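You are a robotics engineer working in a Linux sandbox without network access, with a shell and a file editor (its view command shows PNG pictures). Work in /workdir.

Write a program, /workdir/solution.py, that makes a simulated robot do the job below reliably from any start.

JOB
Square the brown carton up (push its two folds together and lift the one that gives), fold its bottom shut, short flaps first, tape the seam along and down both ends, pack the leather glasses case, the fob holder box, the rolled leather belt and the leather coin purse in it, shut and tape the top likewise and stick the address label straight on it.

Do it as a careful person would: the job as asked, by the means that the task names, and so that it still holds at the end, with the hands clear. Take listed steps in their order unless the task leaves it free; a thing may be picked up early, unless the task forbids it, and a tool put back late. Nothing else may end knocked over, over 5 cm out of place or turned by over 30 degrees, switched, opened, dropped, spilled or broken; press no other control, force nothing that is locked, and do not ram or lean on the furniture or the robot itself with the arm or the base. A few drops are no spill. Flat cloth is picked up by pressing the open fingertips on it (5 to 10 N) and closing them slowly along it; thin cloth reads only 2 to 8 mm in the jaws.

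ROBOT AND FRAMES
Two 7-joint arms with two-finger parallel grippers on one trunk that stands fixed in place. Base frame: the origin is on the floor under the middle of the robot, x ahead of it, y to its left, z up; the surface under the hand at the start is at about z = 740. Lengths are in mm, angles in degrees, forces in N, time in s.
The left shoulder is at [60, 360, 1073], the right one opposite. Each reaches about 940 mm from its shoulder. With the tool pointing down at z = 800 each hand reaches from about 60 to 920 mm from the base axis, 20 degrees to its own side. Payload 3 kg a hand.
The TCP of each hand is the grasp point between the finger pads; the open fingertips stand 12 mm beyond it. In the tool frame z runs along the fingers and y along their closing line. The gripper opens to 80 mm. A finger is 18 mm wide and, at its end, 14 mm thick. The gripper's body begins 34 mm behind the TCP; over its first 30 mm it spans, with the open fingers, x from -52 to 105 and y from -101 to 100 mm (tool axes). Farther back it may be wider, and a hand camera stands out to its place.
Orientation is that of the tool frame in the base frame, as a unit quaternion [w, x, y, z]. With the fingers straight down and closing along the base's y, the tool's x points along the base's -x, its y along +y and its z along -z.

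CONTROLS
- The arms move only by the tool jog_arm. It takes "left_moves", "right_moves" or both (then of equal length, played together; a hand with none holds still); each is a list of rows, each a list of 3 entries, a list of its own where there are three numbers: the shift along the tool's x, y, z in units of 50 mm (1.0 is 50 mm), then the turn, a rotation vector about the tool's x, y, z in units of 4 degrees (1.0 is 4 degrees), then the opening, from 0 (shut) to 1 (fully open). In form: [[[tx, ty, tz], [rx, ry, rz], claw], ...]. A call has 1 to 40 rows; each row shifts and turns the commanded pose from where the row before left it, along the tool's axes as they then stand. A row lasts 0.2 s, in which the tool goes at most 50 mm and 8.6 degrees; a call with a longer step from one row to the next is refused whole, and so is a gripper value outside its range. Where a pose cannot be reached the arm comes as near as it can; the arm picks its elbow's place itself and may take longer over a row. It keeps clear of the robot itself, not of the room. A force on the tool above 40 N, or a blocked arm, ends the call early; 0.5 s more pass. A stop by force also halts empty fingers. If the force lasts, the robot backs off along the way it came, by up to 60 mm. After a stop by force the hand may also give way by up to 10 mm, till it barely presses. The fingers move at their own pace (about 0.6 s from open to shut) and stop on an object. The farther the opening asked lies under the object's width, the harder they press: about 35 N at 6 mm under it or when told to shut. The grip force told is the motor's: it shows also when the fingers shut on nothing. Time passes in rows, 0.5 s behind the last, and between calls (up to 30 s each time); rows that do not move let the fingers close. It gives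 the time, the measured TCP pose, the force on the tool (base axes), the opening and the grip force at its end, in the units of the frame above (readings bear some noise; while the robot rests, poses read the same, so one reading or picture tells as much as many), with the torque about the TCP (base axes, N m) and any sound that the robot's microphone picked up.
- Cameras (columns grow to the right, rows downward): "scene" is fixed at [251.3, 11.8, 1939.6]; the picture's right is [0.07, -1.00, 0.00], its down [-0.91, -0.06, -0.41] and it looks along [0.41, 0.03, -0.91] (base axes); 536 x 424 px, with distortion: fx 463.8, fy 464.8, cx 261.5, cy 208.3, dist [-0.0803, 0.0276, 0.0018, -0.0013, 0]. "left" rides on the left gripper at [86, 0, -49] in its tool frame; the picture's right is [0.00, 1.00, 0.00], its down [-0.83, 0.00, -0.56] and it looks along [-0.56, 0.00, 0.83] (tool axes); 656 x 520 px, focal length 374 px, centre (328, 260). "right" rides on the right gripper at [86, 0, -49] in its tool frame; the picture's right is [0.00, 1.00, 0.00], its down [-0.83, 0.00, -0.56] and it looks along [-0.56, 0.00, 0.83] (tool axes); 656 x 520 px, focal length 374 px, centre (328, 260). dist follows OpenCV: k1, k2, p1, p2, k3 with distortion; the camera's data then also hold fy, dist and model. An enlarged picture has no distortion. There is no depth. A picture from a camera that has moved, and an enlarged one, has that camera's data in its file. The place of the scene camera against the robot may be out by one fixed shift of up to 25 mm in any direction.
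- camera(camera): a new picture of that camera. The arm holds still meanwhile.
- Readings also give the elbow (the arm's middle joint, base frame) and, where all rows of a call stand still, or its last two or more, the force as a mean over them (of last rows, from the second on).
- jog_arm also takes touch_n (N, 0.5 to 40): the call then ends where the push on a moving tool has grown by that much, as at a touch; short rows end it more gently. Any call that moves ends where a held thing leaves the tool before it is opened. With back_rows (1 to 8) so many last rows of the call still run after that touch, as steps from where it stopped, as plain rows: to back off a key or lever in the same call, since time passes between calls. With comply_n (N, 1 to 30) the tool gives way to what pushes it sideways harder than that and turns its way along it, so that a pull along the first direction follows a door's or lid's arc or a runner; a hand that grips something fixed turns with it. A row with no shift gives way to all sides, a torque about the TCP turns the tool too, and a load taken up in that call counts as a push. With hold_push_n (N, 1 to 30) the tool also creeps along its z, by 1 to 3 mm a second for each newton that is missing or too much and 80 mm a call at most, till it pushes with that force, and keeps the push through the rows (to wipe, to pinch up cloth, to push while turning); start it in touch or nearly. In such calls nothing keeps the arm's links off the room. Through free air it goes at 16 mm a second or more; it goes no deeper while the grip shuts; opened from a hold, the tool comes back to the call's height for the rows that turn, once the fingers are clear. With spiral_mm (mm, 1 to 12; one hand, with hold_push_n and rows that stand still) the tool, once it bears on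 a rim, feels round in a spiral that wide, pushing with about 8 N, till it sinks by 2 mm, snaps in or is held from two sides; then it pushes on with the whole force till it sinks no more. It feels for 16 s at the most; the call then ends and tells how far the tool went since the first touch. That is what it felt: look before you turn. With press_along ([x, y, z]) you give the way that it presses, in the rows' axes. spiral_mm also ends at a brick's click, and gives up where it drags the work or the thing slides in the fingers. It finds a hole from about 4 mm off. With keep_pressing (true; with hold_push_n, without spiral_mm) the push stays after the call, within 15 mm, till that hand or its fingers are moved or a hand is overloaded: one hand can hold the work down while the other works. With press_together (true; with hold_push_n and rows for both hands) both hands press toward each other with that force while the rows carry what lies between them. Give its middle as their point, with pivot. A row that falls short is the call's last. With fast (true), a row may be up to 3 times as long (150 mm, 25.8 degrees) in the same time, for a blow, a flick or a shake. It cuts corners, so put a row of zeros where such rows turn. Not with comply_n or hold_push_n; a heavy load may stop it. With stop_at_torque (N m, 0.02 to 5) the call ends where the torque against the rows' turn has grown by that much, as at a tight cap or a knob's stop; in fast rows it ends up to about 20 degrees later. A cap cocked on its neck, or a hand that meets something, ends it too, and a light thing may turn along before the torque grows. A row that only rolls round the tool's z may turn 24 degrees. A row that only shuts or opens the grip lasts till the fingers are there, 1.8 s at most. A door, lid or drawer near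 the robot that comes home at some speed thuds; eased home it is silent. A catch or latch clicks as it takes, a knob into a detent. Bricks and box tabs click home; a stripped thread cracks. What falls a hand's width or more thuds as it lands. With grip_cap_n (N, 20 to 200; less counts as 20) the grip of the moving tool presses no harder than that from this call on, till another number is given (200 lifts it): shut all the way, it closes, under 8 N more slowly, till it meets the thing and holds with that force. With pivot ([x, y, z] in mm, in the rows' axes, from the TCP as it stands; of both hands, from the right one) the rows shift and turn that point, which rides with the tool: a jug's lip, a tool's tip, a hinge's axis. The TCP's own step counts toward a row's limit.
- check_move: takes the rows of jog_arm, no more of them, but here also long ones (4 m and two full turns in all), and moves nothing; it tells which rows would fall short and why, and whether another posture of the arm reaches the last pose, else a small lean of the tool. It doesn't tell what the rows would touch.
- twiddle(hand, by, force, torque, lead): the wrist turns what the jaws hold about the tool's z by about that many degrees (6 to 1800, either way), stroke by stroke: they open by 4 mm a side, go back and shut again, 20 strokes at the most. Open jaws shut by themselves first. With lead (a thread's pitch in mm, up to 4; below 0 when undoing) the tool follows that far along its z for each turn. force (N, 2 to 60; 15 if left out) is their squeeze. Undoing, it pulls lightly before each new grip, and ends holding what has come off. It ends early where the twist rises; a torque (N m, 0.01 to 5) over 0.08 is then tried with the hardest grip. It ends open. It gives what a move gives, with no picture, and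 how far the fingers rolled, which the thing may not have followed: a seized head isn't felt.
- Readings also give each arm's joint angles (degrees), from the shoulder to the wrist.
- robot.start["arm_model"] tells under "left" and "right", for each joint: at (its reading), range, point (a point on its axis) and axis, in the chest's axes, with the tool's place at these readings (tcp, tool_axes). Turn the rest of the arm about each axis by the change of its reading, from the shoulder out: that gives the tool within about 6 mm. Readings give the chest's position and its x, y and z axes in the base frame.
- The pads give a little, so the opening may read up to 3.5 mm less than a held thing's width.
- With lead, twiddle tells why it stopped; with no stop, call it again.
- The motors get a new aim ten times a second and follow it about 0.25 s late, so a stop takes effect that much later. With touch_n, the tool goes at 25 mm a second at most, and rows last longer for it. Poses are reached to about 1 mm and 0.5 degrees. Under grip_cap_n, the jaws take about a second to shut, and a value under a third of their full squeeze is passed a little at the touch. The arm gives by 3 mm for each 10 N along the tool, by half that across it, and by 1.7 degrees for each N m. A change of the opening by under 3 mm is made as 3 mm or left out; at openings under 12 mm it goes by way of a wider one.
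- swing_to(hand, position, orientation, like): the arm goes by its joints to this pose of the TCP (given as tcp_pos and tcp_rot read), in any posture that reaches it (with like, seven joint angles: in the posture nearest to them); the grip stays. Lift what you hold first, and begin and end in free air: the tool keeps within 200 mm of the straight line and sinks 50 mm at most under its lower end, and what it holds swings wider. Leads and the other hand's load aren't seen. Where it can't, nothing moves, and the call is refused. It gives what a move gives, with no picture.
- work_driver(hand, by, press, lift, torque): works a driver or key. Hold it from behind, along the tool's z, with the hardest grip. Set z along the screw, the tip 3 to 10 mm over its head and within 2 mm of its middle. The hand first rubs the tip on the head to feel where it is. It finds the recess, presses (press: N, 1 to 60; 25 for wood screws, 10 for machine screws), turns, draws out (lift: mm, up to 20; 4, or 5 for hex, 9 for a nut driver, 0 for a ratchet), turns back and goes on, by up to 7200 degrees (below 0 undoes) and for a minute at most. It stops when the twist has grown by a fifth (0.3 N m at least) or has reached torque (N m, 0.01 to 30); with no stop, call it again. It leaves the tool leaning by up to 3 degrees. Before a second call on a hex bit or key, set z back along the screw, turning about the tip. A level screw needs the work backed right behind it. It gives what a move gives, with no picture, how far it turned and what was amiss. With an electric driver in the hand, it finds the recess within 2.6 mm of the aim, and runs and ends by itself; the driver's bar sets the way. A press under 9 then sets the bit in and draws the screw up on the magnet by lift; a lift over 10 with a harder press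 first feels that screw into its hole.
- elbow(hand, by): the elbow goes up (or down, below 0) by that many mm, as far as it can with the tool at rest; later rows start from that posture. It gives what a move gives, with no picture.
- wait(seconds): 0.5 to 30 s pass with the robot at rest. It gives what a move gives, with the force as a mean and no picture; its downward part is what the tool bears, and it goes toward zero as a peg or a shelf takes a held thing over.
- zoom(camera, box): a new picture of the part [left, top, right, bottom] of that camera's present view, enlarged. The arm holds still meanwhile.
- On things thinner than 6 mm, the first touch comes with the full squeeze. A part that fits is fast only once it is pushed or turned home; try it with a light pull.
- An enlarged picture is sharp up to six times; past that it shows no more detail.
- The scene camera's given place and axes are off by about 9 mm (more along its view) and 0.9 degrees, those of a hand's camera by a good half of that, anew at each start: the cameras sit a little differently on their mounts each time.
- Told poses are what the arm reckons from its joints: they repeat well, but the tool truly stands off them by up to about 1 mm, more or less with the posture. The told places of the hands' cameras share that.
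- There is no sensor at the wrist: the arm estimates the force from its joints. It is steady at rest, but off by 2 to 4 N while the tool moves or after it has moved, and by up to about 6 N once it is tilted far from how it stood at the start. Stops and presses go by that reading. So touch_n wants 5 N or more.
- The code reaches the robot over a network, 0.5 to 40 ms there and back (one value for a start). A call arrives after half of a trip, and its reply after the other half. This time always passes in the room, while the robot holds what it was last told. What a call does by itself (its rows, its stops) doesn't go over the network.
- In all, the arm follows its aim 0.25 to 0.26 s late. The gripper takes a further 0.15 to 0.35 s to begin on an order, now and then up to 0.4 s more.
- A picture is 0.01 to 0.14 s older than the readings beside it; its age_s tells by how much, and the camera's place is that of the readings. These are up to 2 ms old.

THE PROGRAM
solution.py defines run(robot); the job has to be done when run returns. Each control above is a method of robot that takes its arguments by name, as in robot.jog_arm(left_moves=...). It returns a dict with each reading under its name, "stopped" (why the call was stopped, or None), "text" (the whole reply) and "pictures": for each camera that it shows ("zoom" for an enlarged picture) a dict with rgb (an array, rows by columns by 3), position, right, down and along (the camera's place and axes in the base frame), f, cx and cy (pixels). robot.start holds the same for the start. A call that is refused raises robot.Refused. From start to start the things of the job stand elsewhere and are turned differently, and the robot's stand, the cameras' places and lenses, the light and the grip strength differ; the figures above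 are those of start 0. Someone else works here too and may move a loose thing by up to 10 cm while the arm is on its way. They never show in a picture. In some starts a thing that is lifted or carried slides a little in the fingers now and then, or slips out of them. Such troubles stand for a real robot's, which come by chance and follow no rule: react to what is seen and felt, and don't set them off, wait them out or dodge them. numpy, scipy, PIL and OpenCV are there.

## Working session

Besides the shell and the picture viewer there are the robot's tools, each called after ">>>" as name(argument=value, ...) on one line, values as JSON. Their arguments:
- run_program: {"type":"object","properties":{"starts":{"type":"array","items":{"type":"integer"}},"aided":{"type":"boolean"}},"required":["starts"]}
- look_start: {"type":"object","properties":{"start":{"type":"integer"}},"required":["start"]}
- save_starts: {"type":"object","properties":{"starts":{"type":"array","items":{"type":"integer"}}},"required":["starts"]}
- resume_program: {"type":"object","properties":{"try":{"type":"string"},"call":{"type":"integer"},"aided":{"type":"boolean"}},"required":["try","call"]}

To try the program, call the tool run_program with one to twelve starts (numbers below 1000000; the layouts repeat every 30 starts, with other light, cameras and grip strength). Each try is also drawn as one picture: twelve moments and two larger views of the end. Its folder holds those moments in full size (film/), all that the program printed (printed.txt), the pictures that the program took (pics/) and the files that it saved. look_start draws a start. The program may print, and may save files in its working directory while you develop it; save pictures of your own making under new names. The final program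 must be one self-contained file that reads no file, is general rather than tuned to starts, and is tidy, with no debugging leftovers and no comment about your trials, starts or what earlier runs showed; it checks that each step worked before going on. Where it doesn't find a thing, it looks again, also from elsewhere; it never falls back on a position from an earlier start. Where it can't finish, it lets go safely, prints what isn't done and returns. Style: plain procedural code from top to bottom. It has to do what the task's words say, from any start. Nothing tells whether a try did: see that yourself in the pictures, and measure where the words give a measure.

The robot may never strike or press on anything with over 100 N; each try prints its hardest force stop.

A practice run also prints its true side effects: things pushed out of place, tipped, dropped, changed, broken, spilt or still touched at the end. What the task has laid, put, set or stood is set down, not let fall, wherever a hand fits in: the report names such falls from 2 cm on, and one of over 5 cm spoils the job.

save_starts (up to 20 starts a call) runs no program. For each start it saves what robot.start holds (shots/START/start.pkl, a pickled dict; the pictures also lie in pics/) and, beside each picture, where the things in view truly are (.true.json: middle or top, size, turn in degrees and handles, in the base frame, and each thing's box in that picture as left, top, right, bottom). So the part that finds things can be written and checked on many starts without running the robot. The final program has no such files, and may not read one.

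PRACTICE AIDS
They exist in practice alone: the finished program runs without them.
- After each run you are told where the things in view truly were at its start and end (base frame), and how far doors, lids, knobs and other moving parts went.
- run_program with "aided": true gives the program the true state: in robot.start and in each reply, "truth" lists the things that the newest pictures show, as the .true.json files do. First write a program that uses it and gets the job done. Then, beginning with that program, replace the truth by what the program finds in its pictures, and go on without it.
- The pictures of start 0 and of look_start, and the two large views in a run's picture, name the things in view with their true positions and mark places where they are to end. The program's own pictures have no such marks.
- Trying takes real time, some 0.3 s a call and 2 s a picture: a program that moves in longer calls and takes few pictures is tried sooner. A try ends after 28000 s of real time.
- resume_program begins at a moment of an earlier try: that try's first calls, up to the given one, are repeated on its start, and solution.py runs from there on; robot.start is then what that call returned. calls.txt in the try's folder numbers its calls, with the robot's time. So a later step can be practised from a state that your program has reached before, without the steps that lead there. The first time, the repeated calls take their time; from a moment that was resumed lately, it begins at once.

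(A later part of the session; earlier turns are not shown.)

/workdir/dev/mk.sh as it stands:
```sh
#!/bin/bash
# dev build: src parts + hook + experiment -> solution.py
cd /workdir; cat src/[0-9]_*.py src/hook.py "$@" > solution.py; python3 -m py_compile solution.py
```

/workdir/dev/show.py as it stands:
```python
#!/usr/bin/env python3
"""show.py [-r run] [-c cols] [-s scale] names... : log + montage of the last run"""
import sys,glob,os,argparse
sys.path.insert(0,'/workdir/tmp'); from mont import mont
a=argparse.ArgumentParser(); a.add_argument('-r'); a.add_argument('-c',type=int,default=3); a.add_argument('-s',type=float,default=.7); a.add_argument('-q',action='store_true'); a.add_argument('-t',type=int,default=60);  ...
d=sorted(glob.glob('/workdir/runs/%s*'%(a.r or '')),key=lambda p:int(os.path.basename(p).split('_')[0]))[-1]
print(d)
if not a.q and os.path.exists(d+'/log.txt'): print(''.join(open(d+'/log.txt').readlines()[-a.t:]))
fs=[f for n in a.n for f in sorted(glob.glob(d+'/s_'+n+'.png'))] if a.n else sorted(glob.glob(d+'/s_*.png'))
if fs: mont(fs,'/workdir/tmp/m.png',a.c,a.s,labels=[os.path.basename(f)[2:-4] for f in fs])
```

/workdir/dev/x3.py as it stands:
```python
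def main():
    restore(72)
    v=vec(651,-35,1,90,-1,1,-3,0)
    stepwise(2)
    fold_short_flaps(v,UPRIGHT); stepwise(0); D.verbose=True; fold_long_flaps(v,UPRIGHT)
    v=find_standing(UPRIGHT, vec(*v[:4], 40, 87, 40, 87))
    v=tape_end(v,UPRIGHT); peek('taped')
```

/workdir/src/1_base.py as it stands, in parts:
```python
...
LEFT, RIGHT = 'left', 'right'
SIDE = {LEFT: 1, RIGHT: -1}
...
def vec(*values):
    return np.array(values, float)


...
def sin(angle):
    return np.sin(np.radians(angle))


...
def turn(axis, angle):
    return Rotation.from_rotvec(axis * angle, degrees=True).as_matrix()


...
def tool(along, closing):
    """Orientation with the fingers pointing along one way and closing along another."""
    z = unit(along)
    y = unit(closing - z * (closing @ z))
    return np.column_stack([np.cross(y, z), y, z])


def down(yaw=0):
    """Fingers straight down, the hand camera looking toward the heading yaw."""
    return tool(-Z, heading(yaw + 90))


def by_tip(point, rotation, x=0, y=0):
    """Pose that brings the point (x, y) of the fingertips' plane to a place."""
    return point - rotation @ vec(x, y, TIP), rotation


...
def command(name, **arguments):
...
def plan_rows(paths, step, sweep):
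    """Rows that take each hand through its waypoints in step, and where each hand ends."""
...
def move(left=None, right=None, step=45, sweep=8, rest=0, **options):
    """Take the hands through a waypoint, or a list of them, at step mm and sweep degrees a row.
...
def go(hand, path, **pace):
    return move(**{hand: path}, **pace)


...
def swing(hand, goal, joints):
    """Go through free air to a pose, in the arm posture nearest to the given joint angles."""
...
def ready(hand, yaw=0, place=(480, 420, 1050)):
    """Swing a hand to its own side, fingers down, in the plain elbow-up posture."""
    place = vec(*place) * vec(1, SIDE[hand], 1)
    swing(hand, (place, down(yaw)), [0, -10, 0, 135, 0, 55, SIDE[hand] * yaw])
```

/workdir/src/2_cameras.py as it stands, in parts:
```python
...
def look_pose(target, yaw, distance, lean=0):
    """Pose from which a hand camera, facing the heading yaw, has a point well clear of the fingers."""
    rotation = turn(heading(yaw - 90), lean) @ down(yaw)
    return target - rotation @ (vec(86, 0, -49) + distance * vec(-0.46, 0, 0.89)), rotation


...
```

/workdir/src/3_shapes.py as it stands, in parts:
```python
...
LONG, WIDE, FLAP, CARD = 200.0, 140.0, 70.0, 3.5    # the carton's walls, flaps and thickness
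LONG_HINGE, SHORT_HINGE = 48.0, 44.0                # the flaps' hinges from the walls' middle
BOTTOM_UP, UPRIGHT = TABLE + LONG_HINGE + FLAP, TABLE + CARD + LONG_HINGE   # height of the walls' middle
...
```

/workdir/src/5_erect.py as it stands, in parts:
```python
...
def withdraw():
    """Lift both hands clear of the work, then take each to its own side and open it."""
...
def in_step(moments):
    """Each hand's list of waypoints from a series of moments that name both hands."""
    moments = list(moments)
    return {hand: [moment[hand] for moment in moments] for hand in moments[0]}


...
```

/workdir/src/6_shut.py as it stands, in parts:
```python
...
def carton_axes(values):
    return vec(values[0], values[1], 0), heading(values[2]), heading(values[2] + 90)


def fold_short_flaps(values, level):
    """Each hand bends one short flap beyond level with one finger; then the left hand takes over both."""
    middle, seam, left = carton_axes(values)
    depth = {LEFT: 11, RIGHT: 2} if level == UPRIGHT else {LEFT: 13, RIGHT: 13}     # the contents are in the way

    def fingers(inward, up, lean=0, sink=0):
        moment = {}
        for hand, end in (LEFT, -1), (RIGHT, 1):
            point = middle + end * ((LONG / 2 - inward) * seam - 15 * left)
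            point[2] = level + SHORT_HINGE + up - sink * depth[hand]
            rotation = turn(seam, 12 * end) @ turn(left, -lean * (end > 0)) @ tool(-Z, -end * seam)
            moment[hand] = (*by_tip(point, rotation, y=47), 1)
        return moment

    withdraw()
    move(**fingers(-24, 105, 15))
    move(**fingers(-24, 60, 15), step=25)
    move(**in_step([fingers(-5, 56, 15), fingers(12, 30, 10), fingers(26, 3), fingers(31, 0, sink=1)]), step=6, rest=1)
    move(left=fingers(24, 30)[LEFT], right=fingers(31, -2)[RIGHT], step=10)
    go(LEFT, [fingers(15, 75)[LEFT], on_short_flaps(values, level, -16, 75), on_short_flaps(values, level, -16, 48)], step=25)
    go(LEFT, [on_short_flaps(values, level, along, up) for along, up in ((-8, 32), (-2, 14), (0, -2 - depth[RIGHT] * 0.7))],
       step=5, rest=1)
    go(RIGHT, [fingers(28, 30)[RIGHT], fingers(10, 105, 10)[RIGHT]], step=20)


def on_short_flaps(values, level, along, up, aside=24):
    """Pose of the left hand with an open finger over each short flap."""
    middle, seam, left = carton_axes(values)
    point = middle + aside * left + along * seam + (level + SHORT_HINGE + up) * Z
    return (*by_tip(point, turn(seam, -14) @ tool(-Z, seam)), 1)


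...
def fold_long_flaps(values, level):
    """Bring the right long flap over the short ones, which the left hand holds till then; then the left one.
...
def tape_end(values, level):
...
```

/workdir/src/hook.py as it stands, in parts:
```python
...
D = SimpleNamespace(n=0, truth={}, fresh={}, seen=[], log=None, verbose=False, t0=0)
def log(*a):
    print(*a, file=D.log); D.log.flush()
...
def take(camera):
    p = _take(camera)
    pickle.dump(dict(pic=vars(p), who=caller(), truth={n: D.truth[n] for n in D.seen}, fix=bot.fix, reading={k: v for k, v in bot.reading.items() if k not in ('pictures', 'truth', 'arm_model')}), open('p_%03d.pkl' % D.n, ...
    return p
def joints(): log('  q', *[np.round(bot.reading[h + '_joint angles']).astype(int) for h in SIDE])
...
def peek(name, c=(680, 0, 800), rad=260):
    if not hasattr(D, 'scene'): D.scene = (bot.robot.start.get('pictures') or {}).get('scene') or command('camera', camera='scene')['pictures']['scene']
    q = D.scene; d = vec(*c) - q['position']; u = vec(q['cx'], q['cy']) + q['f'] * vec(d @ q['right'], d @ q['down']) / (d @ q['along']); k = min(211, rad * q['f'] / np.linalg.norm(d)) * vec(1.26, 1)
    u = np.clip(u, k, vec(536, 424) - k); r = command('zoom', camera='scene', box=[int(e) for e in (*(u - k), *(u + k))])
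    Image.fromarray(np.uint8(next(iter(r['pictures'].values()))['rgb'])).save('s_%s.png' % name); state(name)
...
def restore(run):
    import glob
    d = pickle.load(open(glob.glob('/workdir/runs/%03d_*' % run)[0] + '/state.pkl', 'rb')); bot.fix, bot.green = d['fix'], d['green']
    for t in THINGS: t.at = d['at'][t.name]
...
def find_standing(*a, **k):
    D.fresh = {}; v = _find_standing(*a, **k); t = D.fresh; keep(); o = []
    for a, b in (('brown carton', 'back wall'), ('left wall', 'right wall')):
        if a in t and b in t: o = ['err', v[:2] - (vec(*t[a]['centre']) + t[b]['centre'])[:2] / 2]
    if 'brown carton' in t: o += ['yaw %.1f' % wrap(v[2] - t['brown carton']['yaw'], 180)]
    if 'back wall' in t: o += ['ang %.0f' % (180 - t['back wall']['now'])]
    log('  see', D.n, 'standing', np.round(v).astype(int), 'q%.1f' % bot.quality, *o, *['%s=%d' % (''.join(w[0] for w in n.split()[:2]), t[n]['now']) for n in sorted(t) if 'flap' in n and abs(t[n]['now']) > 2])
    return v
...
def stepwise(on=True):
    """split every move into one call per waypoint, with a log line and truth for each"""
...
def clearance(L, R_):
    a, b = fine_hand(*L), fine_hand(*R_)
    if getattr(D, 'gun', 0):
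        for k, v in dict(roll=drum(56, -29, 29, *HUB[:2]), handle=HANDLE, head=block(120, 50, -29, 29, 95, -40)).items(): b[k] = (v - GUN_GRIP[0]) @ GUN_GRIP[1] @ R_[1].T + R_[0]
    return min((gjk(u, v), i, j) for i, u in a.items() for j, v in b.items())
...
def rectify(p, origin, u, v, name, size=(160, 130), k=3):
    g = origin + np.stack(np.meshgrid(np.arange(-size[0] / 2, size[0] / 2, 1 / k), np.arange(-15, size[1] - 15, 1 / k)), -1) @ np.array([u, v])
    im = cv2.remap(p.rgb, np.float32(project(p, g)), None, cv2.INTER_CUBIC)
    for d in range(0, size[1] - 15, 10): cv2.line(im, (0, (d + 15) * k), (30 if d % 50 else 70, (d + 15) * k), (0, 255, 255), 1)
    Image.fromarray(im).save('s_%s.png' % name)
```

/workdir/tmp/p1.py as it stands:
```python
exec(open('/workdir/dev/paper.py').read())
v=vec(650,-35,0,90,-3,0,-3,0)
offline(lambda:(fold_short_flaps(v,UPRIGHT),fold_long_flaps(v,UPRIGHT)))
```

```bash
cd /workdir; cat dev/e18.py dev/e19.py; ls runs | tail -30
```

```text
def lab(tag):
    t=S.truth['address label']; log('  lab',tag,{k:v for k,v in t.items() if k not in('name','box')},force(R_),S.r['right_opening'])
def main():
    peek('0',(720,-200,800),330)
    t=S.truth['address label']; c=V(*t['centre']); d=rot(Z,t['yaw'])@Y; T=45
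    R=frame(d*cosd(T)-Z*sind(T),-(d*sind(T)+Z*cosd(T))); log(R[:,0])
    if R[1,0]>0: R=frame(R[:,2],-R[:,1])
    p=c-d*(57-17)-R[:,2]*12
    go(R_,V(600,-400,1020),DOWN,.45)
    swing(R_,p-R[:,2]*80,R,[0,10,1,125,0,0,90*0]); snap('right','1'); 
    go(R_,p,step=8,tag='at'); snap('right','2'); lab('at'); grip(R_,0,hold=2,tag='g'); snap('right','3'); lab('g')
    for k,dd in enumerate((-d*10+Z*10,-d*20+Z*20,-d*30+Z*30,-d*40+Z*40)):
        shift(R_,dd,step=4,tag='peel',hold=2); snap('right','4_%d'%k); lab(k)
    peek('5',(680,-400,880),200); joints()
def lab(tag):
    snap('scene'); t=S.truth['address label']; log('  lab',tag,{k:v for k,v in t.items() if k not in('name','box','size')},force(R_),S.r['right_opening'])
def main():
    S.grip[R_]=0
    peek('0',(700,-100,800),330)
    M,s,w=box_truth(); log(M,s); T=45; H=911
    R=frame(s*cosd(T)-Z*sind(T),-(s*sind(T)+Z*cosd(T)))
    if R[:,0]@w>0: R=frame(R[:,2],-R[:,1])
    at=lambda a,h:(M+w*25+s*a+Z*(H+h),R)
    S.strict=False
    go(R_,S.cmd[R_][0]+Z*130); go(R_,*at(-10,130),tag='over'); joints(); lab('over'); snap('right','1')
    for a,h in((-10,95),(-15,85),(-30,70),(-42,50),(-50,30),(-53,22)):
        go(R_,*at(a,h),step=5,hold=2,tag='dn'); lab(h); snap('right','2_%03d'%(100-h))
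    RL=frame(-Z,w); pl=lambda a,b,h:(M+w*(25+b)+s*a+Z*(H+12+h),RL,.4)
    move(left=[(V(620,300,1020),rot(Z,0)@DOWN),pl(45,100,60),pl(45,0,40)]); move(left=pl(45,0,-4),step=5,hold=2,tag='press'); lab('p')
    grip(R_,.3,hold=2); lab('open'); snap('right','3')
    shift(R_,-s*20,step=4); lab('back');snap('right','4'); shift(R_,-s*20+Z*10,step=4); lab('back'); snap('right','5')
    shift(R_,-s*40+Z*60-w*200); 
    move(left=pl(-50,0,-4),step=8,hold=2,tag='wipe'); lab('w'); move(left=pl(-50,0,80)); snap('left','6'); move(left=(V(600,350,1050),DOWN)); peek('7',rad=170); lab('end')
044_start27
045_start27
046_start27
047_start19
048_start19
049_start19
050_start19
051_start19
052_start19
053_start19
054_start19
055_start19
056_start19
057_start19
058_start19
059_start19
060_start19
061_start4
062_start4
063_start4
064_start4
065_start4
066_start4
067_start4
068_start4
069_start4
070_start4
071_start4
072_start4
073_start4
```

View /workdir/start0/pics/000_scene.png

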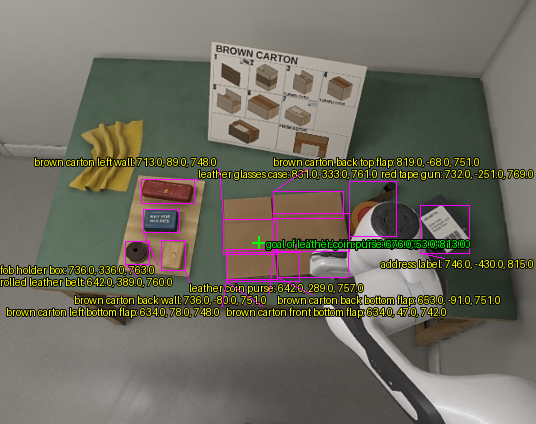

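```bash
cd /workdir; python3 - <<'E'
import re
s=open('src/6_shut.py').read()
s=s.replace("point = middle + end * ((LONG / 2 - inward) * seam - 15 * left)","point = middle + end * (LONG / 2 - inward) * seam + (15 if hand == LEFT else -28) * left")
s=s.replace("right=fingers(31, -2)[RIGHT], step=10)","right=fingers(28, -2)[RIGHT], step=10)")
s=s.replace("def on_short_flaps(values, level, along, up, aside=24):","def on_short_flaps(values, level, along, up, aside=27):")
s=s.replace("go(RIGHT, [fingers(28, 30)[RIGHT], fingers(10, 105, 10)[RIGHT]], step=20)","go(RIGHT, [fingers(22, 30)[RIGHT], fingers(0, 105, 10)[RIGHT]], step=20)")
open('src/6_shut.py','w').write(s)
E
python3 tmp/p1.py
```

```text
fold_short_flaps:25 gap 36 L.slab R.slab at 4.00
fold_short_flaps:26 gap 38 L.slab R.slab at 0.25
fold_short_flaps:27 gap 25 L.slab R.box at 3.00
fold_short_flaps:28 gap 8 L.box R.slab at 2.50
fold_short_flaps:30 gap 8 L.slab R.box at 0.25
fold_long_flaps:65 gap 15 L.box R.f1 at 6.00
fold_long_flaps:66 gap 16 L.box R.f1 at 0.25
```

```bash
cd /workdir; dev/mk.sh dev/x3.py
```

```text
(no output)
```

>>> resume_program(try="073_start4", call=345, aided=true)

```text
start 4: the program ran to its end; ended at 602 s after 23 calls; force stops 0; side effects: carton right top is still touched; picture: runs/074_start4/film.png
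truly, at the start (base frame, mm): brown carton middle [712.0, 93.0, 742.0], turned -81.0 degrees; leather glasses case middle [825.0, 335.0, 761.0], turned -93.0 degrees; brown carton inside top [670.0, 86.0, 813.0], turned -81.0 degrees; fob holder box middle [730.0, 335.0, 763.0], turned -86.0 degrees; rolled leather belt middle [635.0, 385.0, 760.0], turned 120.0 degrees; leather coin purse middle [638.0, 285.0, 757.0], turned -2.0 degrees; address label middle [773.0, -411.0, 815.0], turned -112.0 degrees; brown carton back bottom flap middle [650.0, -58.0, 751.0], turned to 0.0 degrees (shut 90.0, open 0.0); brown carton right bottom flap middle [659.0, -88.0, 744.0], turned to -0.0 degrees (shut 90.0, open 0.0); brown carton back wall middle [733.0, -46.0, 751.0], turned to 178.0 degrees (shut 90.0, open 0.0); red tape gun middle [725.0, -253.0, 769.0], turned 3.0 degrees; brown carton front bottom flap middle [629.0, 80.0, 742.0], turned to 0.0 degrees (shut 90.0, open 0.0); brown carton left bottom flap middle [628.0, 110.0, 748.0], turned to 0.0 degrees (shut 90.0, open 0.0); brown carton back top flap middle [816.0, -33.0, 751.0], turned to 0.0 degrees (shut 90.0, open 0.0); brown carton left wall middle [707.0, 122.0, 748.0], turned to 2.0 degrees (shut 90.0, open 0.0)
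truly, at the end (base frame, mm): brown carton middle [648.0, 37.0, 790.0], turned 1.0 degrees; leather glasses case middle [643.0, -39.0, 762.0], turned -179.0 degrees; fob holder box middle [604.0, -37.0, 794.0], turned -179.0 degrees; rolled leather belt middle [688.0, -37.0, 791.0], turned 166.0 degrees; leather coin purse middle [690.0, -36.0, 816.0], turned 1.0 degrees; address label middle [773.0, -411.0, 815.0], turned -112.0 degrees; brown carton right top flap middle [716.0, -33.0, 832.0], turned to 94.0 degrees (shut 90.0, open 0.0); brown carton right wall middle [751.0, -33.0, 790.0], turned to 89.9 degrees (shut 90.0, open 0.0); brown carton left top flap middle [576.0, -36.0, 855.0], turned to 54.4 degrees (shut 90.0, open 0.0); brown carton right bottom flap middle [715.0, -33.0, 745.0], turned to 89.8 degrees (shut 90.0, open 0.0); brown carton back top flap middle [650.0, -109.0, 874.0], turned to -3.9 degrees (shut 90.0, open 0.0); brown carton front top flap middle [648.0, 40.0, 874.0], turned to -3.6 degrees (shut 90.0, open 0.0); brown carton left wall middle [547.0, -36.0, 790.0], turned to 89.9 degrees (shut 90.0, open 0.0); brown carton back wall middle [650.0, -106.0, 790.0], turned to 90.1 degrees (shut 90.0, open 0.0); brown carton back bottom flap middle [650.0, -71.0, 742.0], turned to 90.1 degrees (shut 90.0, open 0.0); brown carton front bottom flap middle [649.0, 2.0, 742.0], turned to 90.1 degrees (shut 90.0, open 0.0)
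truly, parts that move: brown carton back bottom flap turns from 90 (shut) to 0 (open) degrees: 0 at the start, 0 to 90.2 on the way, 90.1 at the end; brown carton right bottom flap turns from 90 (shut) to 0 (open) degrees: -0 at the start, -0 to 89.8 on the way, 89.8 at the end; brown carton back wall turns from 90 (shut) to 0 (open) degrees: 178 at the start, 90.1 to 178 on the way, 90.1 at the end; brown carton front bottom flap turns from 90 (shut) to 0 (open) degrees: 0 at the start, 0 to 90.2 on the way, 90.1 at the end; brown carton left bottom flap turns from 90 (shut) to 0 (open) degrees: 0 at the start, 0 to 89.8 on the way, 89.8 at the end; brown carton back top flap turns from 90 (shut) to 0 (open) degrees: 0 at the start, -55.6 to 17.1 on the way, -3.9 at the end; brown carton left wall turns from 90 (shut) to 0 (open) degrees: 2 at the start, 2 to 89.9 on the way, 89.9 at the end; brown carton front top flap turns from 90 (shut) to 0 (open) degrees: -56.6 at the start, -56.6 to 16.7 on the way, -3.6 at the end
```

```bash
cd /workdir; python3 dev/show.py -c 1 -s 1
```

```text
/workdir/runs/074_start4
1 withdraw:514 l (606 63 1116) e(0 -0 0) F(0 1 -1) o80 
1 withdraw:514 r (606 -132 1117) e(0 -0 -0) F(0 0 0) o80 
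  ## 2  @649,37,790 y1.0 t90 bbf=90 btf=-3 bw=90 fbf=90 ftf=-3 lbf=89
3 withdraw:514 l (607 239 1116) e(1 -1 0) F(1 0 1) o80 
3 withdraw:514 r (606 -240 1117) e(0 0 -0) F(-1 1 1) o80 
  ## 4  @649,37,790 y1.0 t90 bbf=90 btf=-3 bw=90 ftf=-3
5 fold_short_flaps:761 l (480 -21 952) e(0 -0 -0) F(0 0 -1) o80 
5 fold_short_flaps:761 r (818 -64 963) e(0 1 -1) F(-1 1 0) o80 
  ## 6  @649,37,790 y1.0 t90 btf=-3 bw=90 fbf=90 ftf=-3 lbf=89 rbf=89
7 fold_short_flaps:762 l (480 -20 908) e(1 -0 1) F(-1 0 0) o80 
7 fold_short_flaps:762 r (818 -64 918) e(0 1 -1) F(0 1 1) o80 
  ## 8  @649,37,790 y1.0 t90 btf=-3 bw=90 fbf=90 ftf=-3 lbf=89 rbf=89
9 fold_short_flaps:763 l (499 -20 904) e(0 -0 1) F(-4 1 1) o80 
9 fold_short_flaps:763 r (800 -65 915) e(1 0 -0) F(3 0 1) o80 
  ## 10  @649,37,790 y1.0 t90 btf=-3 bw=90 fbf=90 ftf=-3 lbf=89 ltf=7 rbf=89 rtf=6
11 fold_short_flaps:763 l (517 -20 882) e(1 -0 5) F(-0 -0 7) o80 
11 fold_short_flaps:763 r (786 -64 906) e(2 1 21) F(-0 -2 32) o79 
  ## 12  @649,37,790 y1.0 t90 btf=-3 bw=90 fbf=90 ftf=-3 lbf=89 ltf=34 rbf=89 rtf=18
13 fold_short_flaps:763 l (532 -20 854) e(2 0 4) F(1 -0 4) o80 
13 fold_short_flaps:763 r (773 -62 852) e(0 1 2) F(-1 2 7) o80 
  ## 14  @649,37,790 y1.0 t90 btf=-3 bw=90 fbf=90 ftf=-3 lbf=89 ltf=81 rbf=89 rtf=83
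15 fold_short_flaps:763 l (536 -19 840) e(1 0 4) F(-2 0 7) o80 
15 fold_short_flaps:763 r (770 -62 849) e(2 1 4) F(5 1 8) o79 
  ## 16  @649,37,790 y1.0 t90 btf=-3 bw=90 fbf=90 ftf=-3 lbf=89 ltf=107 rbf=89 rtf=91
17 fold_short_flaps:764 l (528 -19 877) e(1 0 0) F(0 -0 -1) o80 
17 fold_short_flaps:764 r (770 -62 848) e(-1 1 3) F(-2 0 8) o80 
  ## 18  @648,38,790 y1.0 t90 bbf=90 btf=-3 bw=90 ftf=-3 lbf=89 ltf=54 rbf=89 rtf=93
19 fold_short_flaps:765 l (519 -20 922) e(0 0 0) F(-1 -0 -1) o80 
  ## 20  @648,38,790 y1.0 t90 bbf=90 btf=-3 bw=90 fbf=90 ftf=-3 ltf=54 rbf=89 rtf=93
  ! 21 ['left hand out of reach, approached as far as the arm can: row 2 (row 2: the arm would meet the other arm; short by 23.0 mm and 0.0 degrees)']
  FAIL fold_short_flaps:765 [ 26  19  11 120  11  35 -62] [540.2 -16.9 922.3] F [ 0.8 -0.1  0.3]
FAILED a pose was out of reach
  ## 23 fail @648,37,790 y1.0 t90 bbf=90 btf=-3 bw=90 fbf=90 ftf=-3 ltf=54 rbf=89 rtf=94
real s 24 robot s 602 calls 23
```

View /workdir/tmp/m.png

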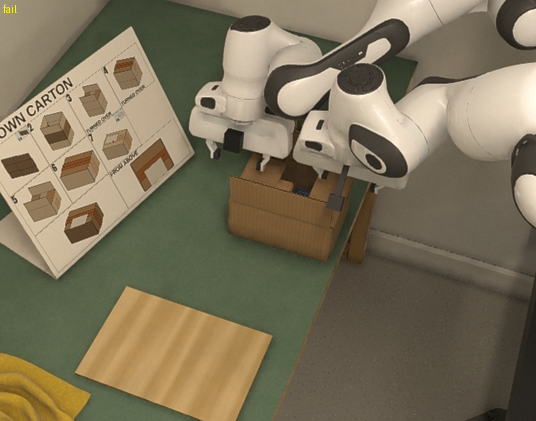

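```bash
cd /workdir; grep -n "" runs/074_start4/calls.txt | sed -n '360,368p' | cut -c1-110; cat > dev/x3.py <<'E'
def chk(l, r, via=None):
    rows, _ = plan_rows({LEFT: [p[:2] for p in l], RIGHT: [p[:2] for p in r]}, 1e4, 1e4)
    t = command('check_move', **{h + '_moves': rows[h] for h in SIDE})['text']
    return t
def main():
    v=vec(651,-35,1,90,-1,1,-3,0); level=UPRIGHT
    middle, seam, left = carton_axes(v)
    def right(inward, w, roll, lean=0):
        point = middle + (LONG / 2 - inward) * seam + w * left + (level + SHORT_HINGE) * Z
        return by_tip(point, turn(seam, roll) @ turn(left, -lean) @ tool(-Z, -seam), y=47)
    def lf(along, up, aside, roll):
        return by_tip(middle + aside * left + along * seam + (level + SHORT_HINGE + up) * Z, turn(seam, -roll) @ tool(-Z, seam))
    for R in (28,-28,12),(28,-40,20),(20,-45,25),(28,-45,30):
        for aside, roll in (27,14),(35,22),(42,30):
            L=[lf(-110,80,aside+15,roll),lf(-110,80,aside+15,roll)]+[lf(a,u,aside,roll) for a,u in((-80,75),(-50,75),(-16,75),(-16,48),(-8,32),(0,0))]
            t=chk(L,[right(*R)])
            g=['%.0f'%clearance((*p,1),(*right(*R),1))[0] for p in L]
            log(R,aside,roll,' '.join(g),'|',t[:200].replace('\n',' '))
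E
dev/mk.sh dev/x3.py
```

```text
360:360 598.0 s jog_arm
361:361 598.1 s camera
362:362 599.6 s jog_arm
363:363 599.6 s camera
364:364 600.5 s jog_arm
365:365 600.5 s camera
366:366 601.5 s jog_arm
367:367 601.5 s camera
368:368 601.5 s zoom
```

>>> resume_program(try="074_start4", call=365)

```text
start 4: the program ran to its end; ended at 601 s after 12 calls; force stops 0; side effects: carton right top is still touched; picture: runs/075_start4/film.png
truly, at the start (base frame, mm): brown carton middle [712.0, 93.0, 742.0], turned -81.0 degrees; leather glasses case middle [825.0, 335.0, 761.0], turned -93.0 degrees; brown carton inside top [670.0, 86.0, 813.0], turned -81.0 degrees; fob holder box middle [730.0, 335.0, 763.0], turned -86.0 degrees; rolled leather belt middle [635.0, 385.0, 760.0], turned 120.0 degrees; leather coin purse middle [638.0, 285.0, 757.0], turned -2.0 degrees; address label middle [773.0, -411.0, 815.0], turned -112.0 degrees; brown carton back bottom flap middle [650.0, -58.0, 751.0], turned to 0.0 degrees (shut 90.0, open 0.0); brown carton right bottom flap middle [659.0, -88.0, 744.0], turned to -0.0 degrees (shut 90.0, open 0.0); brown carton back wall middle [733.0, -46.0, 751.0], turned to 178.0 degrees (shut 90.0, open 0.0); red tape gun middle [725.0, -253.0, 769.0], turned 3.0 degrees; brown carton front bottom flap middle [629.0, 80.0, 742.0], turned to 0.0 degrees (shut 90.0, open 0.0); brown carton left bottom flap middle [628.0, 110.0, 748.0], turned to 0.0 degrees (shut 90.0, open 0.0); brown carton back top flap middle [816.0, -33.0, 751.0], turned to 0.0 degrees (shut 90.0, open 0.0); brown carton left wall middle [707.0, 122.0, 748.0], turned to 2.0 degrees (shut 90.0, open 0.0)
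truly, at the end (base frame, mm): brown carton middle [648.0, 38.0, 790.0], turned 1.0 degrees; leather glasses case middle [643.0, -39.0, 762.0], turned -179.0 degrees; fob holder box middle [604.0, -37.0, 794.0], turned -179.0 degrees; rolled leather belt middle [688.0, -37.0, 791.0], turned 166.0 degrees; leather coin purse middle [690.0, -36.0, 816.0], turned 1.0 degrees; address label middle [773.0, -411.0, 815.0], turned -112.0 degrees; brown carton right top flap middle [715.0, -33.0, 832.0], turned to 93.7 degrees (shut 90.0, open 0.0); brown carton right wall middle [751.0, -33.0, 790.0], turned to 89.9 degrees (shut 90.0, open 0.0); brown carton left top flap middle [576.0, -35.0, 855.0], turned to 54.4 degrees (shut 90.0, open 0.0); brown carton right bottom flap middle [715.0, -33.0, 745.0], turned to 89.8 degrees (shut 90.0, open 0.0); brown carton back top flap middle [650.0, -109.0, 874.0], turned to -3.9 degrees (shut 90.0, open 0.0); brown carton left wall middle [547.0, -36.0, 790.0], turned to 89.9 degrees (shut 90.0, open 0.0); brown carton back wall middle [650.0, -106.0, 790.0], turned to 90.1 degrees (shut 90.0, open 0.0); brown carton front top flap middle [648.0, 40.0, 874.0], turned to -3.6 degrees (shut 90.0, open 0.0); brown carton back bottom flap middle [650.0, -70.0, 742.0], turned to 90.1 degrees (shut 90.0, open 0.0); brown carton left bottom flap middle [583.0, -35.0, 746.0], turned to 89.8 degrees (shut 90.0, open 0.0)
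truly, parts that move: brown carton back bottom flap turns from 90 (shut) to 0 (open) degrees: 0 at the start, 0 to 90.2 on the way, 90.1 at the end; brown carton right bottom flap turns from 90 (shut) to 0 (open) degrees: -0 at the start, -0 to 89.8 on the way, 89.8 at the end; brown carton back wall turns from 90 (shut) to 0 (open) degrees: 178 at the start, 90.1 to 178 on the way, 90.1 at the end; brown carton front bottom flap turns from 90 (shut) to 0 (open) degrees: 0 at the start, 0 to 90.2 on the way, 90.1 at the end; brown carton left bottom flap turns from 90 (shut) to 0 (open) degrees: 0 at the start, 0 to 89.8 on the way, 89.8 at the end; brown carton back top flap turns from 90 (shut) to 0 (open) degrees: 0 at the start, -3.9 to 0 on the way, -3.9 at the end; brown carton left wall turns from 90 (shut) to 0 (open) degrees: 2 at the start, 2 to 89.9 on the way, 89.9 at the end; brown carton front top flap turns from 90 (shut) to 0 (open) degrees: -3.6 at the start, -3.6 to -3.6 on the way, -3.6 at the end
```

```bash
cd /workdir; python3 dev/show.py
```

```text
/workdir/runs/075_start4
(28, -28, 12) 27 14 70 70 47 38 33 24 16 8 | left hand would fall short: row 3, 4, 5 (row 3: the arm would meet the other arm; short by 6.0 mm and 0.0 degrees; another posture of the arm reaches the last pose)
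(28, -28, 12) 35 22 83 83 61 46 42 35 28 25 | every row is in reach
(28, -28, 12) 42 30 95 95 67 53 52 47 41 40 | every row is in reach
(28, -40, 20) 27 14 92 92 72 60 50 41 33 29 | every row is in reach
(28, -40, 20) 35 22 106 106 80 68 63 54 47 47 | every row is in reach
(28, -40, 20) 42 30 116 116 86 76 74 67 60 63 | every row is in reach
(20, -45, 25) 27 14 107 107 85 73 65 54 46 41 | every row is in reach
(20, -45, 25) 35 22 120 120 93 81 77 67 60 59 | every row is in reach
(20, -45, 25) 42 30 130 130 100 88 85 79 73 74 | every row is in reach
(28, -45, 30) 27 14 111 111 87 76 68 56 49 45 | every row is in reach
(28, -45, 30) 35 22 124 124 94 84 81 69 64 63 | every row is in reach
(28, -45, 30) 42 30 130 130 101 92 91 82 78 72 | every row is in reach
real s 2 robot s 600 calls 12
```

```bash
cd /workdir; python3 - <<'E'
s=open('src/6_shut.py').read()
old=s[s.index("    def fingers(inward, up, lean=0, sink=0):"):s.index("def on_short_flaps")]
new='''    def fingers(inward, up, lean=0, sink=0):
        moment = {}
        for hand, end, aside, roll in (LEFT, -1, 15, -12), (RIGHT, 1, -30, 20):
            point = middle + end * (LONG / 2 - inward) * seam + aside * left
            point[2] = level + SHORT_HINGE + up + 9 * sin(abs(roll)) - sink * depth[hand]
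            rotation = turn(seam, roll) @ turn(left, -lean * (end > 0)) @ tool(-Z, -end * seam)
            moment[hand] = (*by_tip(point, rotation, y=47), 1)
        return moment

    withdraw()
    move(**fingers(-28, 105, 15))
    move(**fingers(-28, 42, 15), step=25)
    move(**in_step([fingers(-9, 42, 12), fingers(10, 36, 8), fingers(24, 20, 3), fingers(30, 1), fingers(31, -2, sink=1)]),
         step=6, rest=1)
    move(left=fingers(24, 30)[LEFT], right=fingers(28, -4)[RIGHT], step=10)
    go(LEFT, [fingers(15, 75)[LEFT], on_short_flaps(values, level, -16, 75), on_short_flaps(values, level, -16, 48)], step=25)
    go(LEFT, [on_short_flaps(values, level, along, up) for along, up in ((-8, 32), (-2, 14), (0, -2 - depth[RIGHT] * 0.7))],
       step=5, rest=1)
    go(RIGHT, [fingers(22, 30)[RIGHT], fingers(0, 105, 10)[RIGHT]], step=20)


'''
s=s.replace(old,new)
open('src/6_shut.py','w').write(s)
E
python3 tmp/p1.py; cat > dev/x3.py <<'E'
def main():
    restore(72)
    v=vec(651,-35,1,90,-1,1,-3,0)
    stepwise(2)
    fold_short_flaps(v,UPRIGHT); stepwise(0); D.verbose=True; fold_long_flaps(v,UPRIGHT)
    v=find_standing(UPRIGHT, vec(*v[:4], 40, 87, 40, 87))
    v=tape_end(v,UPRIGHT); peek('taped')
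E
dev/mk.sh dev/x3.py
```

```text
fold_short_flaps:28 gap 34 L.slab R.box at 3.00
fold_short_flaps:29 gap 19 L.box R.slab at 3.00
fold_short_flaps:31 gap 19 L.box R.slab at 0.25
fold_long_flaps:66 gap 15 L.box R.f1 at 6.00
fold_long_flaps:67 gap 16 L.box R.f1 at 0.25
```

>>> resume_program(try="073_start4", call=345, aided=true)

```text
start 4: the program ran to its end; ended at 743 s after 90 calls; force stops 0; side effects: none; picture: runs/076_start4/film.png
truly, at the start (base frame, mm): brown carton middle [712.0, 93.0, 742.0], turned -81.0 degrees; leather glasses case middle [825.0, 335.0, 761.0], turned -93.0 degrees; brown carton inside top [670.0, 86.0, 813.0], turned -81.0 degrees; fob holder box middle [730.0, 335.0, 763.0], turned -86.0 degrees; rolled leather belt middle [635.0, 385.0, 760.0], turned 120.0 degrees; leather coin purse middle [638.0, 285.0, 757.0], turned -2.0 degrees; address label middle [773.0, -411.0, 815.0], turned -112.0 degrees; brown carton back bottom flap middle [650.0, -58.0, 751.0], turned to 0.0 degrees (shut 90.0, open 0.0); brown carton right bottom flap middle [659.0, -88.0, 744.0], turned to -0.0 degrees (shut 90.0, open 0.0); brown carton back wall middle [733.0, -46.0, 751.0], turned to 178.0 degrees (shut 90.0, open 0.0); red tape gun middle [725.0, -253.0, 769.0], turned 3.0 degrees; brown carton front bottom flap middle [629.0, 80.0, 742.0], turned to 0.0 degrees (shut 90.0, open 0.0); brown carton left bottom flap middle [628.0, 110.0, 748.0], turned to 0.0 degrees (shut 90.0, open 0.0); brown carton back top flap middle [816.0, -33.0, 751.0], turned to 0.0 degrees (shut 90.0, open 0.0); brown carton left wall middle [707.0, 122.0, 748.0], turned to 2.0 degrees (shut 90.0, open 0.0)
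truly, at the end (base frame, mm): brown carton middle [654.0, 43.0, 790.0], turned -2.0 degrees; address label middle [773.0, -411.0, 815.0], turned -112.0 degrees; brown carton front top flap middle [653.0, 7.0, 838.0], turned to 90.3 degrees (shut 90.0, open 0.0); brown carton back top flap middle [651.0, -65.0, 838.0], turned to 90.3 degrees (shut 90.0, open 0.0); brown carton left top flap middle [586.0, -27.0, 834.0], turned to 90.0 degrees (shut 90.0, open 0.0); brown carton right top flap middle [718.0, -31.0, 834.0], turned to 90.0 degrees (shut 90.0, open 0.0); brown carton back wall middle [650.0, -101.0, 790.0], turned to 90.1 degrees (shut 90.0, open 0.0); brown carton left wall middle [550.0, -27.0, 790.0], turned to 89.9 degrees (shut 90.0, open 0.0); brown carton right wall middle [754.0, -32.0, 790.0], turned to 89.9 degrees (shut 90.0, open 0.0); brown carton front bottom flap middle [653.0, 7.0, 742.0], turned to 90.0 degrees (shut 90.0, open 0.0); red tape gun middle [729.0, -252.0, 769.0], turned 3.0 degrees
truly, parts that move: brown carton back bottom flap turns from 90 (shut) to 0 (open) degrees: 0 at the start, 0 to 90.2 on the way, 90 at the end; brown carton right bottom flap turns from 90 (shut) to 0 (open) degrees: -0 at the start, -0 to 89.8 on the way, 89.7 at the end; brown carton back wall turns from 90 (shut) to 0 (open) degrees: 178 at the start, 90.1 to 178 on the way, 90.1 at the end; brown carton front bottom flap turns from 90 (shut) to 0 (open) degrees: 0 at the start, 0 to 90.2 on the way, 90 at the end; brown carton left bottom flap turns from 90 (shut) to 0 (open) degrees: 0 at the start, 0 to 89.8 on the way, 89.7 at the end; brown carton back top flap turns from 90 (shut) to 0 (open) degrees: 0 at the start, -3.9 to 90.3 on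 the way, 90.3 at the end; brown carton left wall turns from 90 (shut) to 0 (open) degrees: 2 at the start, 2 to 89.9 on the way, 89.9 at the end; brown carton front top flap turns from 90 (shut) to 0 (open) degrees: -3.6 at the start, -3.6 to 90.3 on the way, 90.3 at the end
```

```bash
cd /workdir; python3 dev/show.py -c 1 -s 1 -t 100 | sed 's/ [a-z]b[f]=[0-9]*//g'
```

```text
/workdir/runs/076_start4
1 withdraw:514 l (606 63 1116) e(0 -0 0) F(0 1 -1) o80 
1 withdraw:514 r (606 -131 1117) e(0 -0 -0) F(0 0 0) o80 
  ## 2  @649,37,790 y1.0 t90 btf=-3 bw=90 ftf=-3
3 withdraw:514 l (606 240 1116) e(0 0 -0) F(1 -0 1) o80 
3 withdraw:514 r (606 -240 1116) e(0 -0 -1) F(-0 0 1) o80 
  ## 4  @649,37,790 y1.0 t90 btf=-3 bw=90 ftf=-3
5 fold_short_flaps:761 l (476 -20 954) e(-0 0 -0) F(-1 -1 2) o80 
5 fold_short_flaps:761 r (822 -70 965) e(-0 0 -1) F(1 1 -1) o80 
  ## 6  @649,37,790 y1.0 t90 btf=-3 bw=90 ftf=-3
7 fold_short_flaps:762 l (476 -21 892) e(1 -0 0) F(1 1 -1) o80 
7 fold_short_flaps:762 r (822 -70 903) e(0 0 0) F(-1 2 0) o80 
  ## 8  @649,37,790 y1.0 t90 btf=-3 bw=90 ftf=-3
9 fold_short_flaps:763 l (494 -20 891) e(-1 0 0) F(-3 0 -1) o80 
9 fold_short_flaps:763 r (804 -69 901) e(0 0 -0) F(3 2 1) o80 
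  ## 10  @647,37,790 y0.0 t90 btf=-3 bw=90 ftf=-3 ltf=9 rtf=10
11 fold_short_flaps:763 l (514 -20 886) e(-0 -0 1) F(-6 1 3) o79 
11 fold_short_flaps:763 r (787 -69 892) e(1 -0 0) F(3 1 1) o80 
  ## 12  @649,36,790 y-1.0 t90 btf=-3 bw=90 ftf=-3 ltf=29 rtf=24
13 fold_short_flaps:763 l (529 -20 872) e(1 -1 3) F(-1 -1 5) o80 
13 fold_short_flaps:763 r (774 -68 876) e(0 0 4) F(-0 0 8) o80 
  ## 14  @649,36,790 y-1.0 t90 btf=-3 bw=90 ftf=-3 ltf=56 rtf=49
15 fold_short_flaps:763 l (536 -20 854) e(2 -1 4) F(2 -1 3) o80 
15 fold_short_flaps:763 r (768 -66 852) e(-1 1 2) F(-3 1 7) o80 
  ## 16  @649,36,790 y-1.0 t90 btf=-3 bw=90 ftf=-3 ltf=82 rtf=84
17 fold_short_flaps:763 l (536 -20 840) e(1 -1 4) F(-1 -1 6) o80 
17 fold_short_flaps:763 r (767 -66 849) e(-0 1 3) F(-1 2 8) o80 
  ## 18  @649,36,790 y-1.0 t90 btf=-3 bw=90 ftf=-3 ltf=106 rtf=91
19 fold_short_flaps:765 l (528 -20 880) e(0 0 0) F(1 1 -0) o80 
19 fold_short_flaps:765 r (769 -66 848) e(-1 1 2) F(-2 1 7) o80 
  ## 20  @651,36,790 y-1.0 t90 btf=-3 bw=90 ftf=-3 ltf=53 rtf=93
21 fold_short_flaps:766 l (518 -20 924) e(-0 -0 0) F(0 2 1) o80 
  ## 22  @651,36,790 y-1.0 t90 btf=-3 bw=90 ftf=-3 ltf=53 rtf=94
23 fold_short_flaps:766 l (635 -5 922) e(1 0 0) F(0 -0 0) o80 
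  ## 24  @651,36,790 y0.0 t90 btf=-3 bw=90 ftf=-3 ltf=53 rtf=94
25 fold_short_flaps:766 l (635 -5 896) e(0 0 1) F(0 -0 0) o80 
  ## 26  @651,36,790 y0.0 t90 btf=-3 bw=90 ftf=-3 ltf=53 rtf=94
27 fold_short_flaps:767 l (642 -5 880) e(0 1 1) F(0 1 1) o80 
  ## 28  @651,36,790 y0.0 t90 btf=-3 bw=90 ftf=-3 ltf=61 rtf=94
29 fold_short_flaps:767 l (649 -5 862) e(0 -0 1) F(-1 2 2) o80 
  ## 30  @651,36,790 y0.0 t90 btf=-3 bw=90 ftf=-3 ltf=79 rtf=94
31 fold_short_flaps:767 l (650 -5 846) e(0 -0 2) F(-2 2 5) o80 
  ## 32  @651,36,790 y0.0 t90 btf=-3 bw=90 ftf=-3 ltf=94 rtf=94
33 fold_short_flaps:769 r (777 -67 879) e(0 0 -0) F(2 -0 1) o80 
  ## 34  @651,36,790 y-1.0 t90 btf=-3 bw=90 ftf=-3 ltf=94 rtf=93
35 fold_short_flaps:769 r (795 -69 961) e(-1 1 -1) F(-1 2 2) o80 
  ## 36  @651,36,790 y-1.0 t90 btf=-3 bw=90 ftf=-3 ltf=94 rtf=93
37 fold_long_flaps:803 r (695 -121 929) e(0 -0 -1) F(2 1 2) o0 
38 fold_long_flaps:804 r (694 -66 904) e(1 -0 2) F(2 1 4) o0 
39 fold_long_flaps:805 l (650 77 972) e(1 1 0) F(1 -0 -0) o0 
40 fold_long_flaps:807 r (694 -39 854) e(1 -1 4) F(0 -2 8) o0 
41 fold_long_flaps:808 r (693 -100 945) e(-1 0 -0) F(1 2 0) o0 
42 fold_long_flaps:809 r (653 -136 826) e(0 1 0) F(-0 0 2) o80 
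43 fold_long_flaps:810 r (652 -122 826) e(-0 -0 -0) F(-0 -1 1) o80 
44 fold_long_flaps:811 l (650 54 930) e(1 1 1) F(-0 1 1) o0 
45 fold_long_flaps:812 l (652 -28 855) e(1 3 4) F(-3 4 8) o0 
46 fold_long_flaps:813 l (650 44 968) e(1 2 1) F(2 -1 -1) o0 
47 fold_long_flaps:814 r (652 -152 845) e(-1 0 -1) F(1 2 1) o80 
48 withdraw:514 l (649 241 1060) e(-0 1 0) F(1 -1 -1) o80 
48 withdraw:514 r (653 -240 1060) e(0 0 0) F(1 2 2) o80 
  see 52 standing [651 -35   0  90  32  89  32  89] q1.7 err [-0.5 -0.7] yaw 0.4 ang 90 bb=90 bt=29 fb=90 ft=30 lb=89 lt=84 rt=84
53 withdraw:514 l (606 241 1116) e(0 1 0) F(1 -1 -1) o80 
53 withdraw:514 r (606 -240 1116) e(0 0 -0) F(0 -1 1) o80 
56 pick_gun:845 r (633 -275 886) e(-0 0 -0) F(-0 -0 1) o56 
  see 57 tape gun [ 727.  -253.5    2.7] q1.7 err [-0.   0.5 -0.3]
58 pick_gun:847 r (669 -274 814) e(-0 0 -0) F(1 1 0) o56 
59 pick_gun:848 r (690 -273 769) e(0 -0 0) F(0 0 0) o56 
60 pick_gun:849 r (690 -273 769) e(-0 0 0) F(0 1 -0) o22 
62 pick_gun:854 r (690 -273 818) e(-0 0 -0) F(0 0 -6) o22 
64 lay_tape:892 r (742 -190 1057) e(0 0 0) F(2 2 -2) o22 
65 lay_tape:893 l (588 -36 927) e(0 -0 0) F(-0 1 1) o80 
66 lay_tape:894 l (588 -37 854) e(1 -1 7) F(0 1 15) o16 
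67 lay_tape:895 r (808 -33 985) e(0 1 1) F(2 3 -2) o22 
69 lay_tape:897 r (796 -34 985) e(1 1 1) F(6 2 -3) o22 
70 lay_tape:898 r (743 -34 1031) e(0 1 -0) F(4 2 -2) o22 
  ! 71 ['heard: rip']
71 lay_tape:899 l (642 26 879) e(0 0 0) F(-0 1 0) o80 
72 lay_tape:900 l (641 25 856) e(-1 -0 8) F(-4 2 19) o80 
  ! 73 ['heard: rip, rip, rip, rip, rip, rip']
  ! 74 ['heard: rip']
74 lay_tape:901 r (470 -36 1014) e(-0 0 0) F(2 2 1) o22 
  ! 75 ['heard: rip']
75 lay_tape:902 r (436 -35 936) e(0 1 -1) F(-0 3 -2) o22 [  23    2    7  151  128   54 -205]
  ! 76 ['heard: snap']
76 lay_tape:905 r (447 -36 967) e(2 1 -1) F(1 2 -1) o22 
77 lay_tape:908 r (477 -36 1056) e(2 1 0) F(2 2 -3) o22 
78 lay_tape:909 l (640 225 979) e(0 -0 -0) F(-0 -1 -0) o80 
79 return_gun:860 r (676 -249 1060) e(3 1 0) F(2 3 -2) o22 
80 return_gun:861 r (692 -271 788) e(3 2 -1) F(0 -0 -4) o22 
81 return_gun:862 r (692 -272 769) e(2 2 0) F(1 2 -1) o22 
82 return_gun:863 r (692 -272 769) e(2 2 0) F(1 2 0) o48 
83 return_gun:864 r (642 -274 878) e(2 1 -0) F(0 1 -0) o48 
84 withdraw:514 l (640 240 1060) e(0 0 -0) F(1 -1 0) o80 
84 withdraw:514 r (642 -275 1059) e(3 1 -1) F(0 -0 -0) o80 
  see 88 standing [652 -30  -2  90  90  90  90  90] q1.7 err [-0.2 -0.7] yaw 0.5 ang 90 bt=90 ft=90 lt=90 rt=90
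  ## 90 taped @654,43,790 y-2.0 t90 btf=90 bw=90 ftf=90 ltf=90 rtf=90
real s 214 robot s 742 calls 90
```

```bash
cd /workdir; ls runs/076_start4 runs/076_start4/film; tail -3 runs/076_start4/calls.txt
```

```text
runs/076_start4:
calls.txt
film
film.png
log.txt
p_051.pkl
p_052.pkl
p_057.pkl
p_061.pkl
p_063.pkl
p_068.pkl
p_087.pkl
p_088.pkl
pics
printed.txt
s_taped.png
solution.py
state.pkl

runs/076_start4/film:
00_584s.png
01_587s.png
02_590s.png
03_593s.png
04_596s.png
05_599s.png
06_602s.png
07_605s.png
08_608s.png
09_643s.png
10_718s.png
11_743s.png
433 742.5 s camera
434 743.2 s camera
435 743.2 s zoom
```

View /workdir/runs/076_start4/film.png

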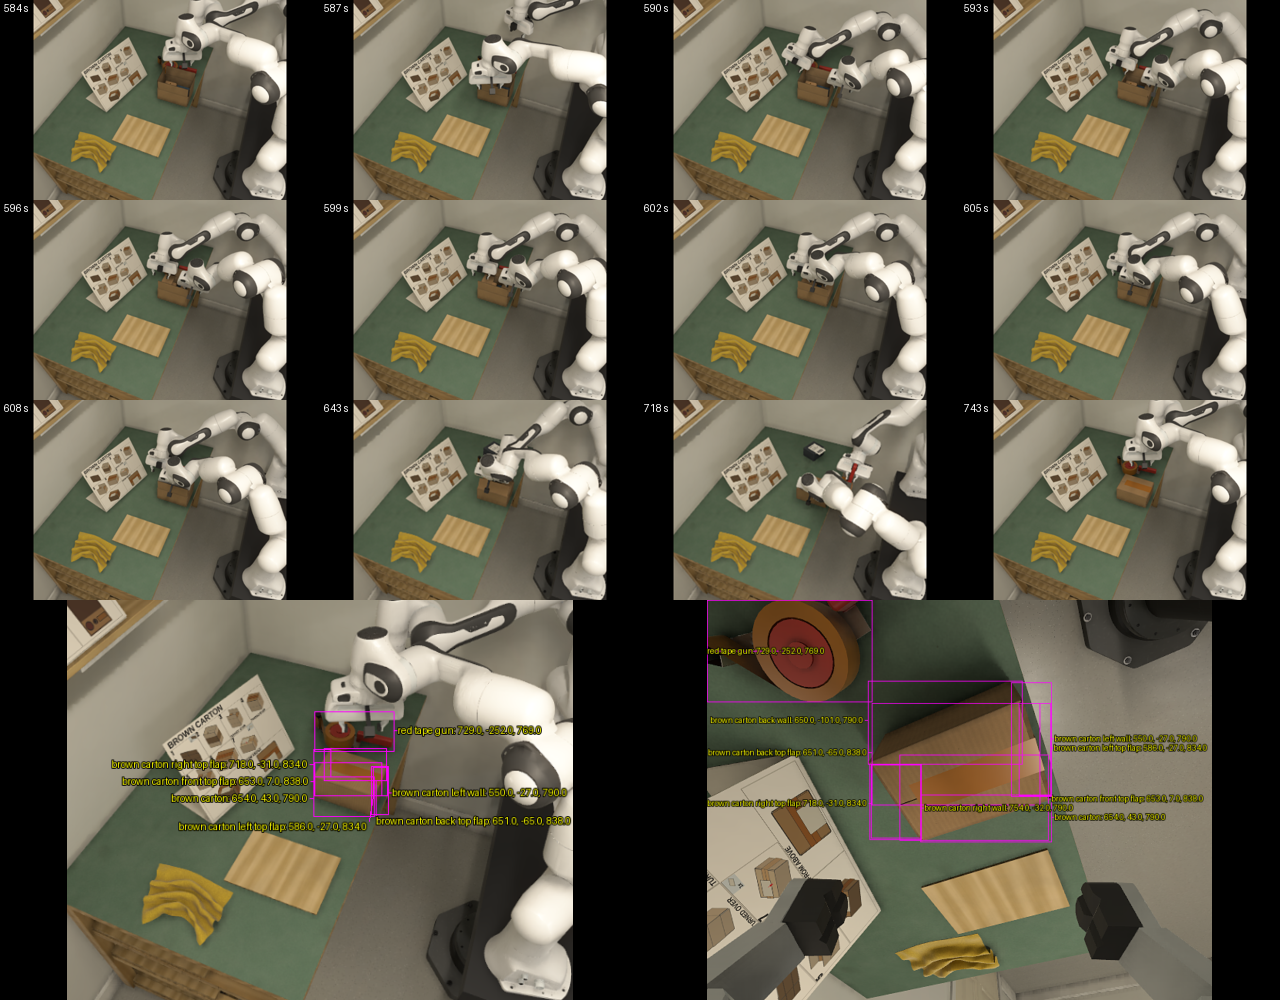

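```bash
cd /workdir; cat > dev/x3.py <<'E'
def main():
    restore(76)
    v=vec(652,-30,-2,90,90,90,90,90); level=UPRIGHT
    middle, seam, left = carton_axes(v); top=level+LONG_HINGE+CARD; wall=LONG/2+CARD
    D.verbose=True
    withdraw(); ready(LEFT)
    swing(RIGHT, (vec(700,-250,1000),down(180)), [10, 10, 1, 115, 0, 50, -170]); joints()
    far=middle+wall*seam+top*Z
    go(RIGHT, look_pose(far-30*Z, 180, 230, -0), rest=1); joints()
    p=take(RIGHT); rectify(p,far,left,-Z,'far'); Image.fromarray(p.rgb).save('s_rawfar.png')
    go(RIGHT, (vec(700,-250,1000),down(180)))
    ready(RIGHT)
    near=middle-wall*seam+top*Z
    go(RIGHT, look_pose(near-10*Z, 0, 270, 15), rest=1); joints()
    p=take(RIGHT); rectify(p,near,-left,-Z,'near'); Image.fromarray(p.rgb).save('s_rawnear.png')
    rectify(p,near+ (2*wall)*seam,-left,-seam,'top',size=(160,240),k=2)
    ready(RIGHT)
E
dev/mk.sh dev/x3.py
```

```text
(no output)
```

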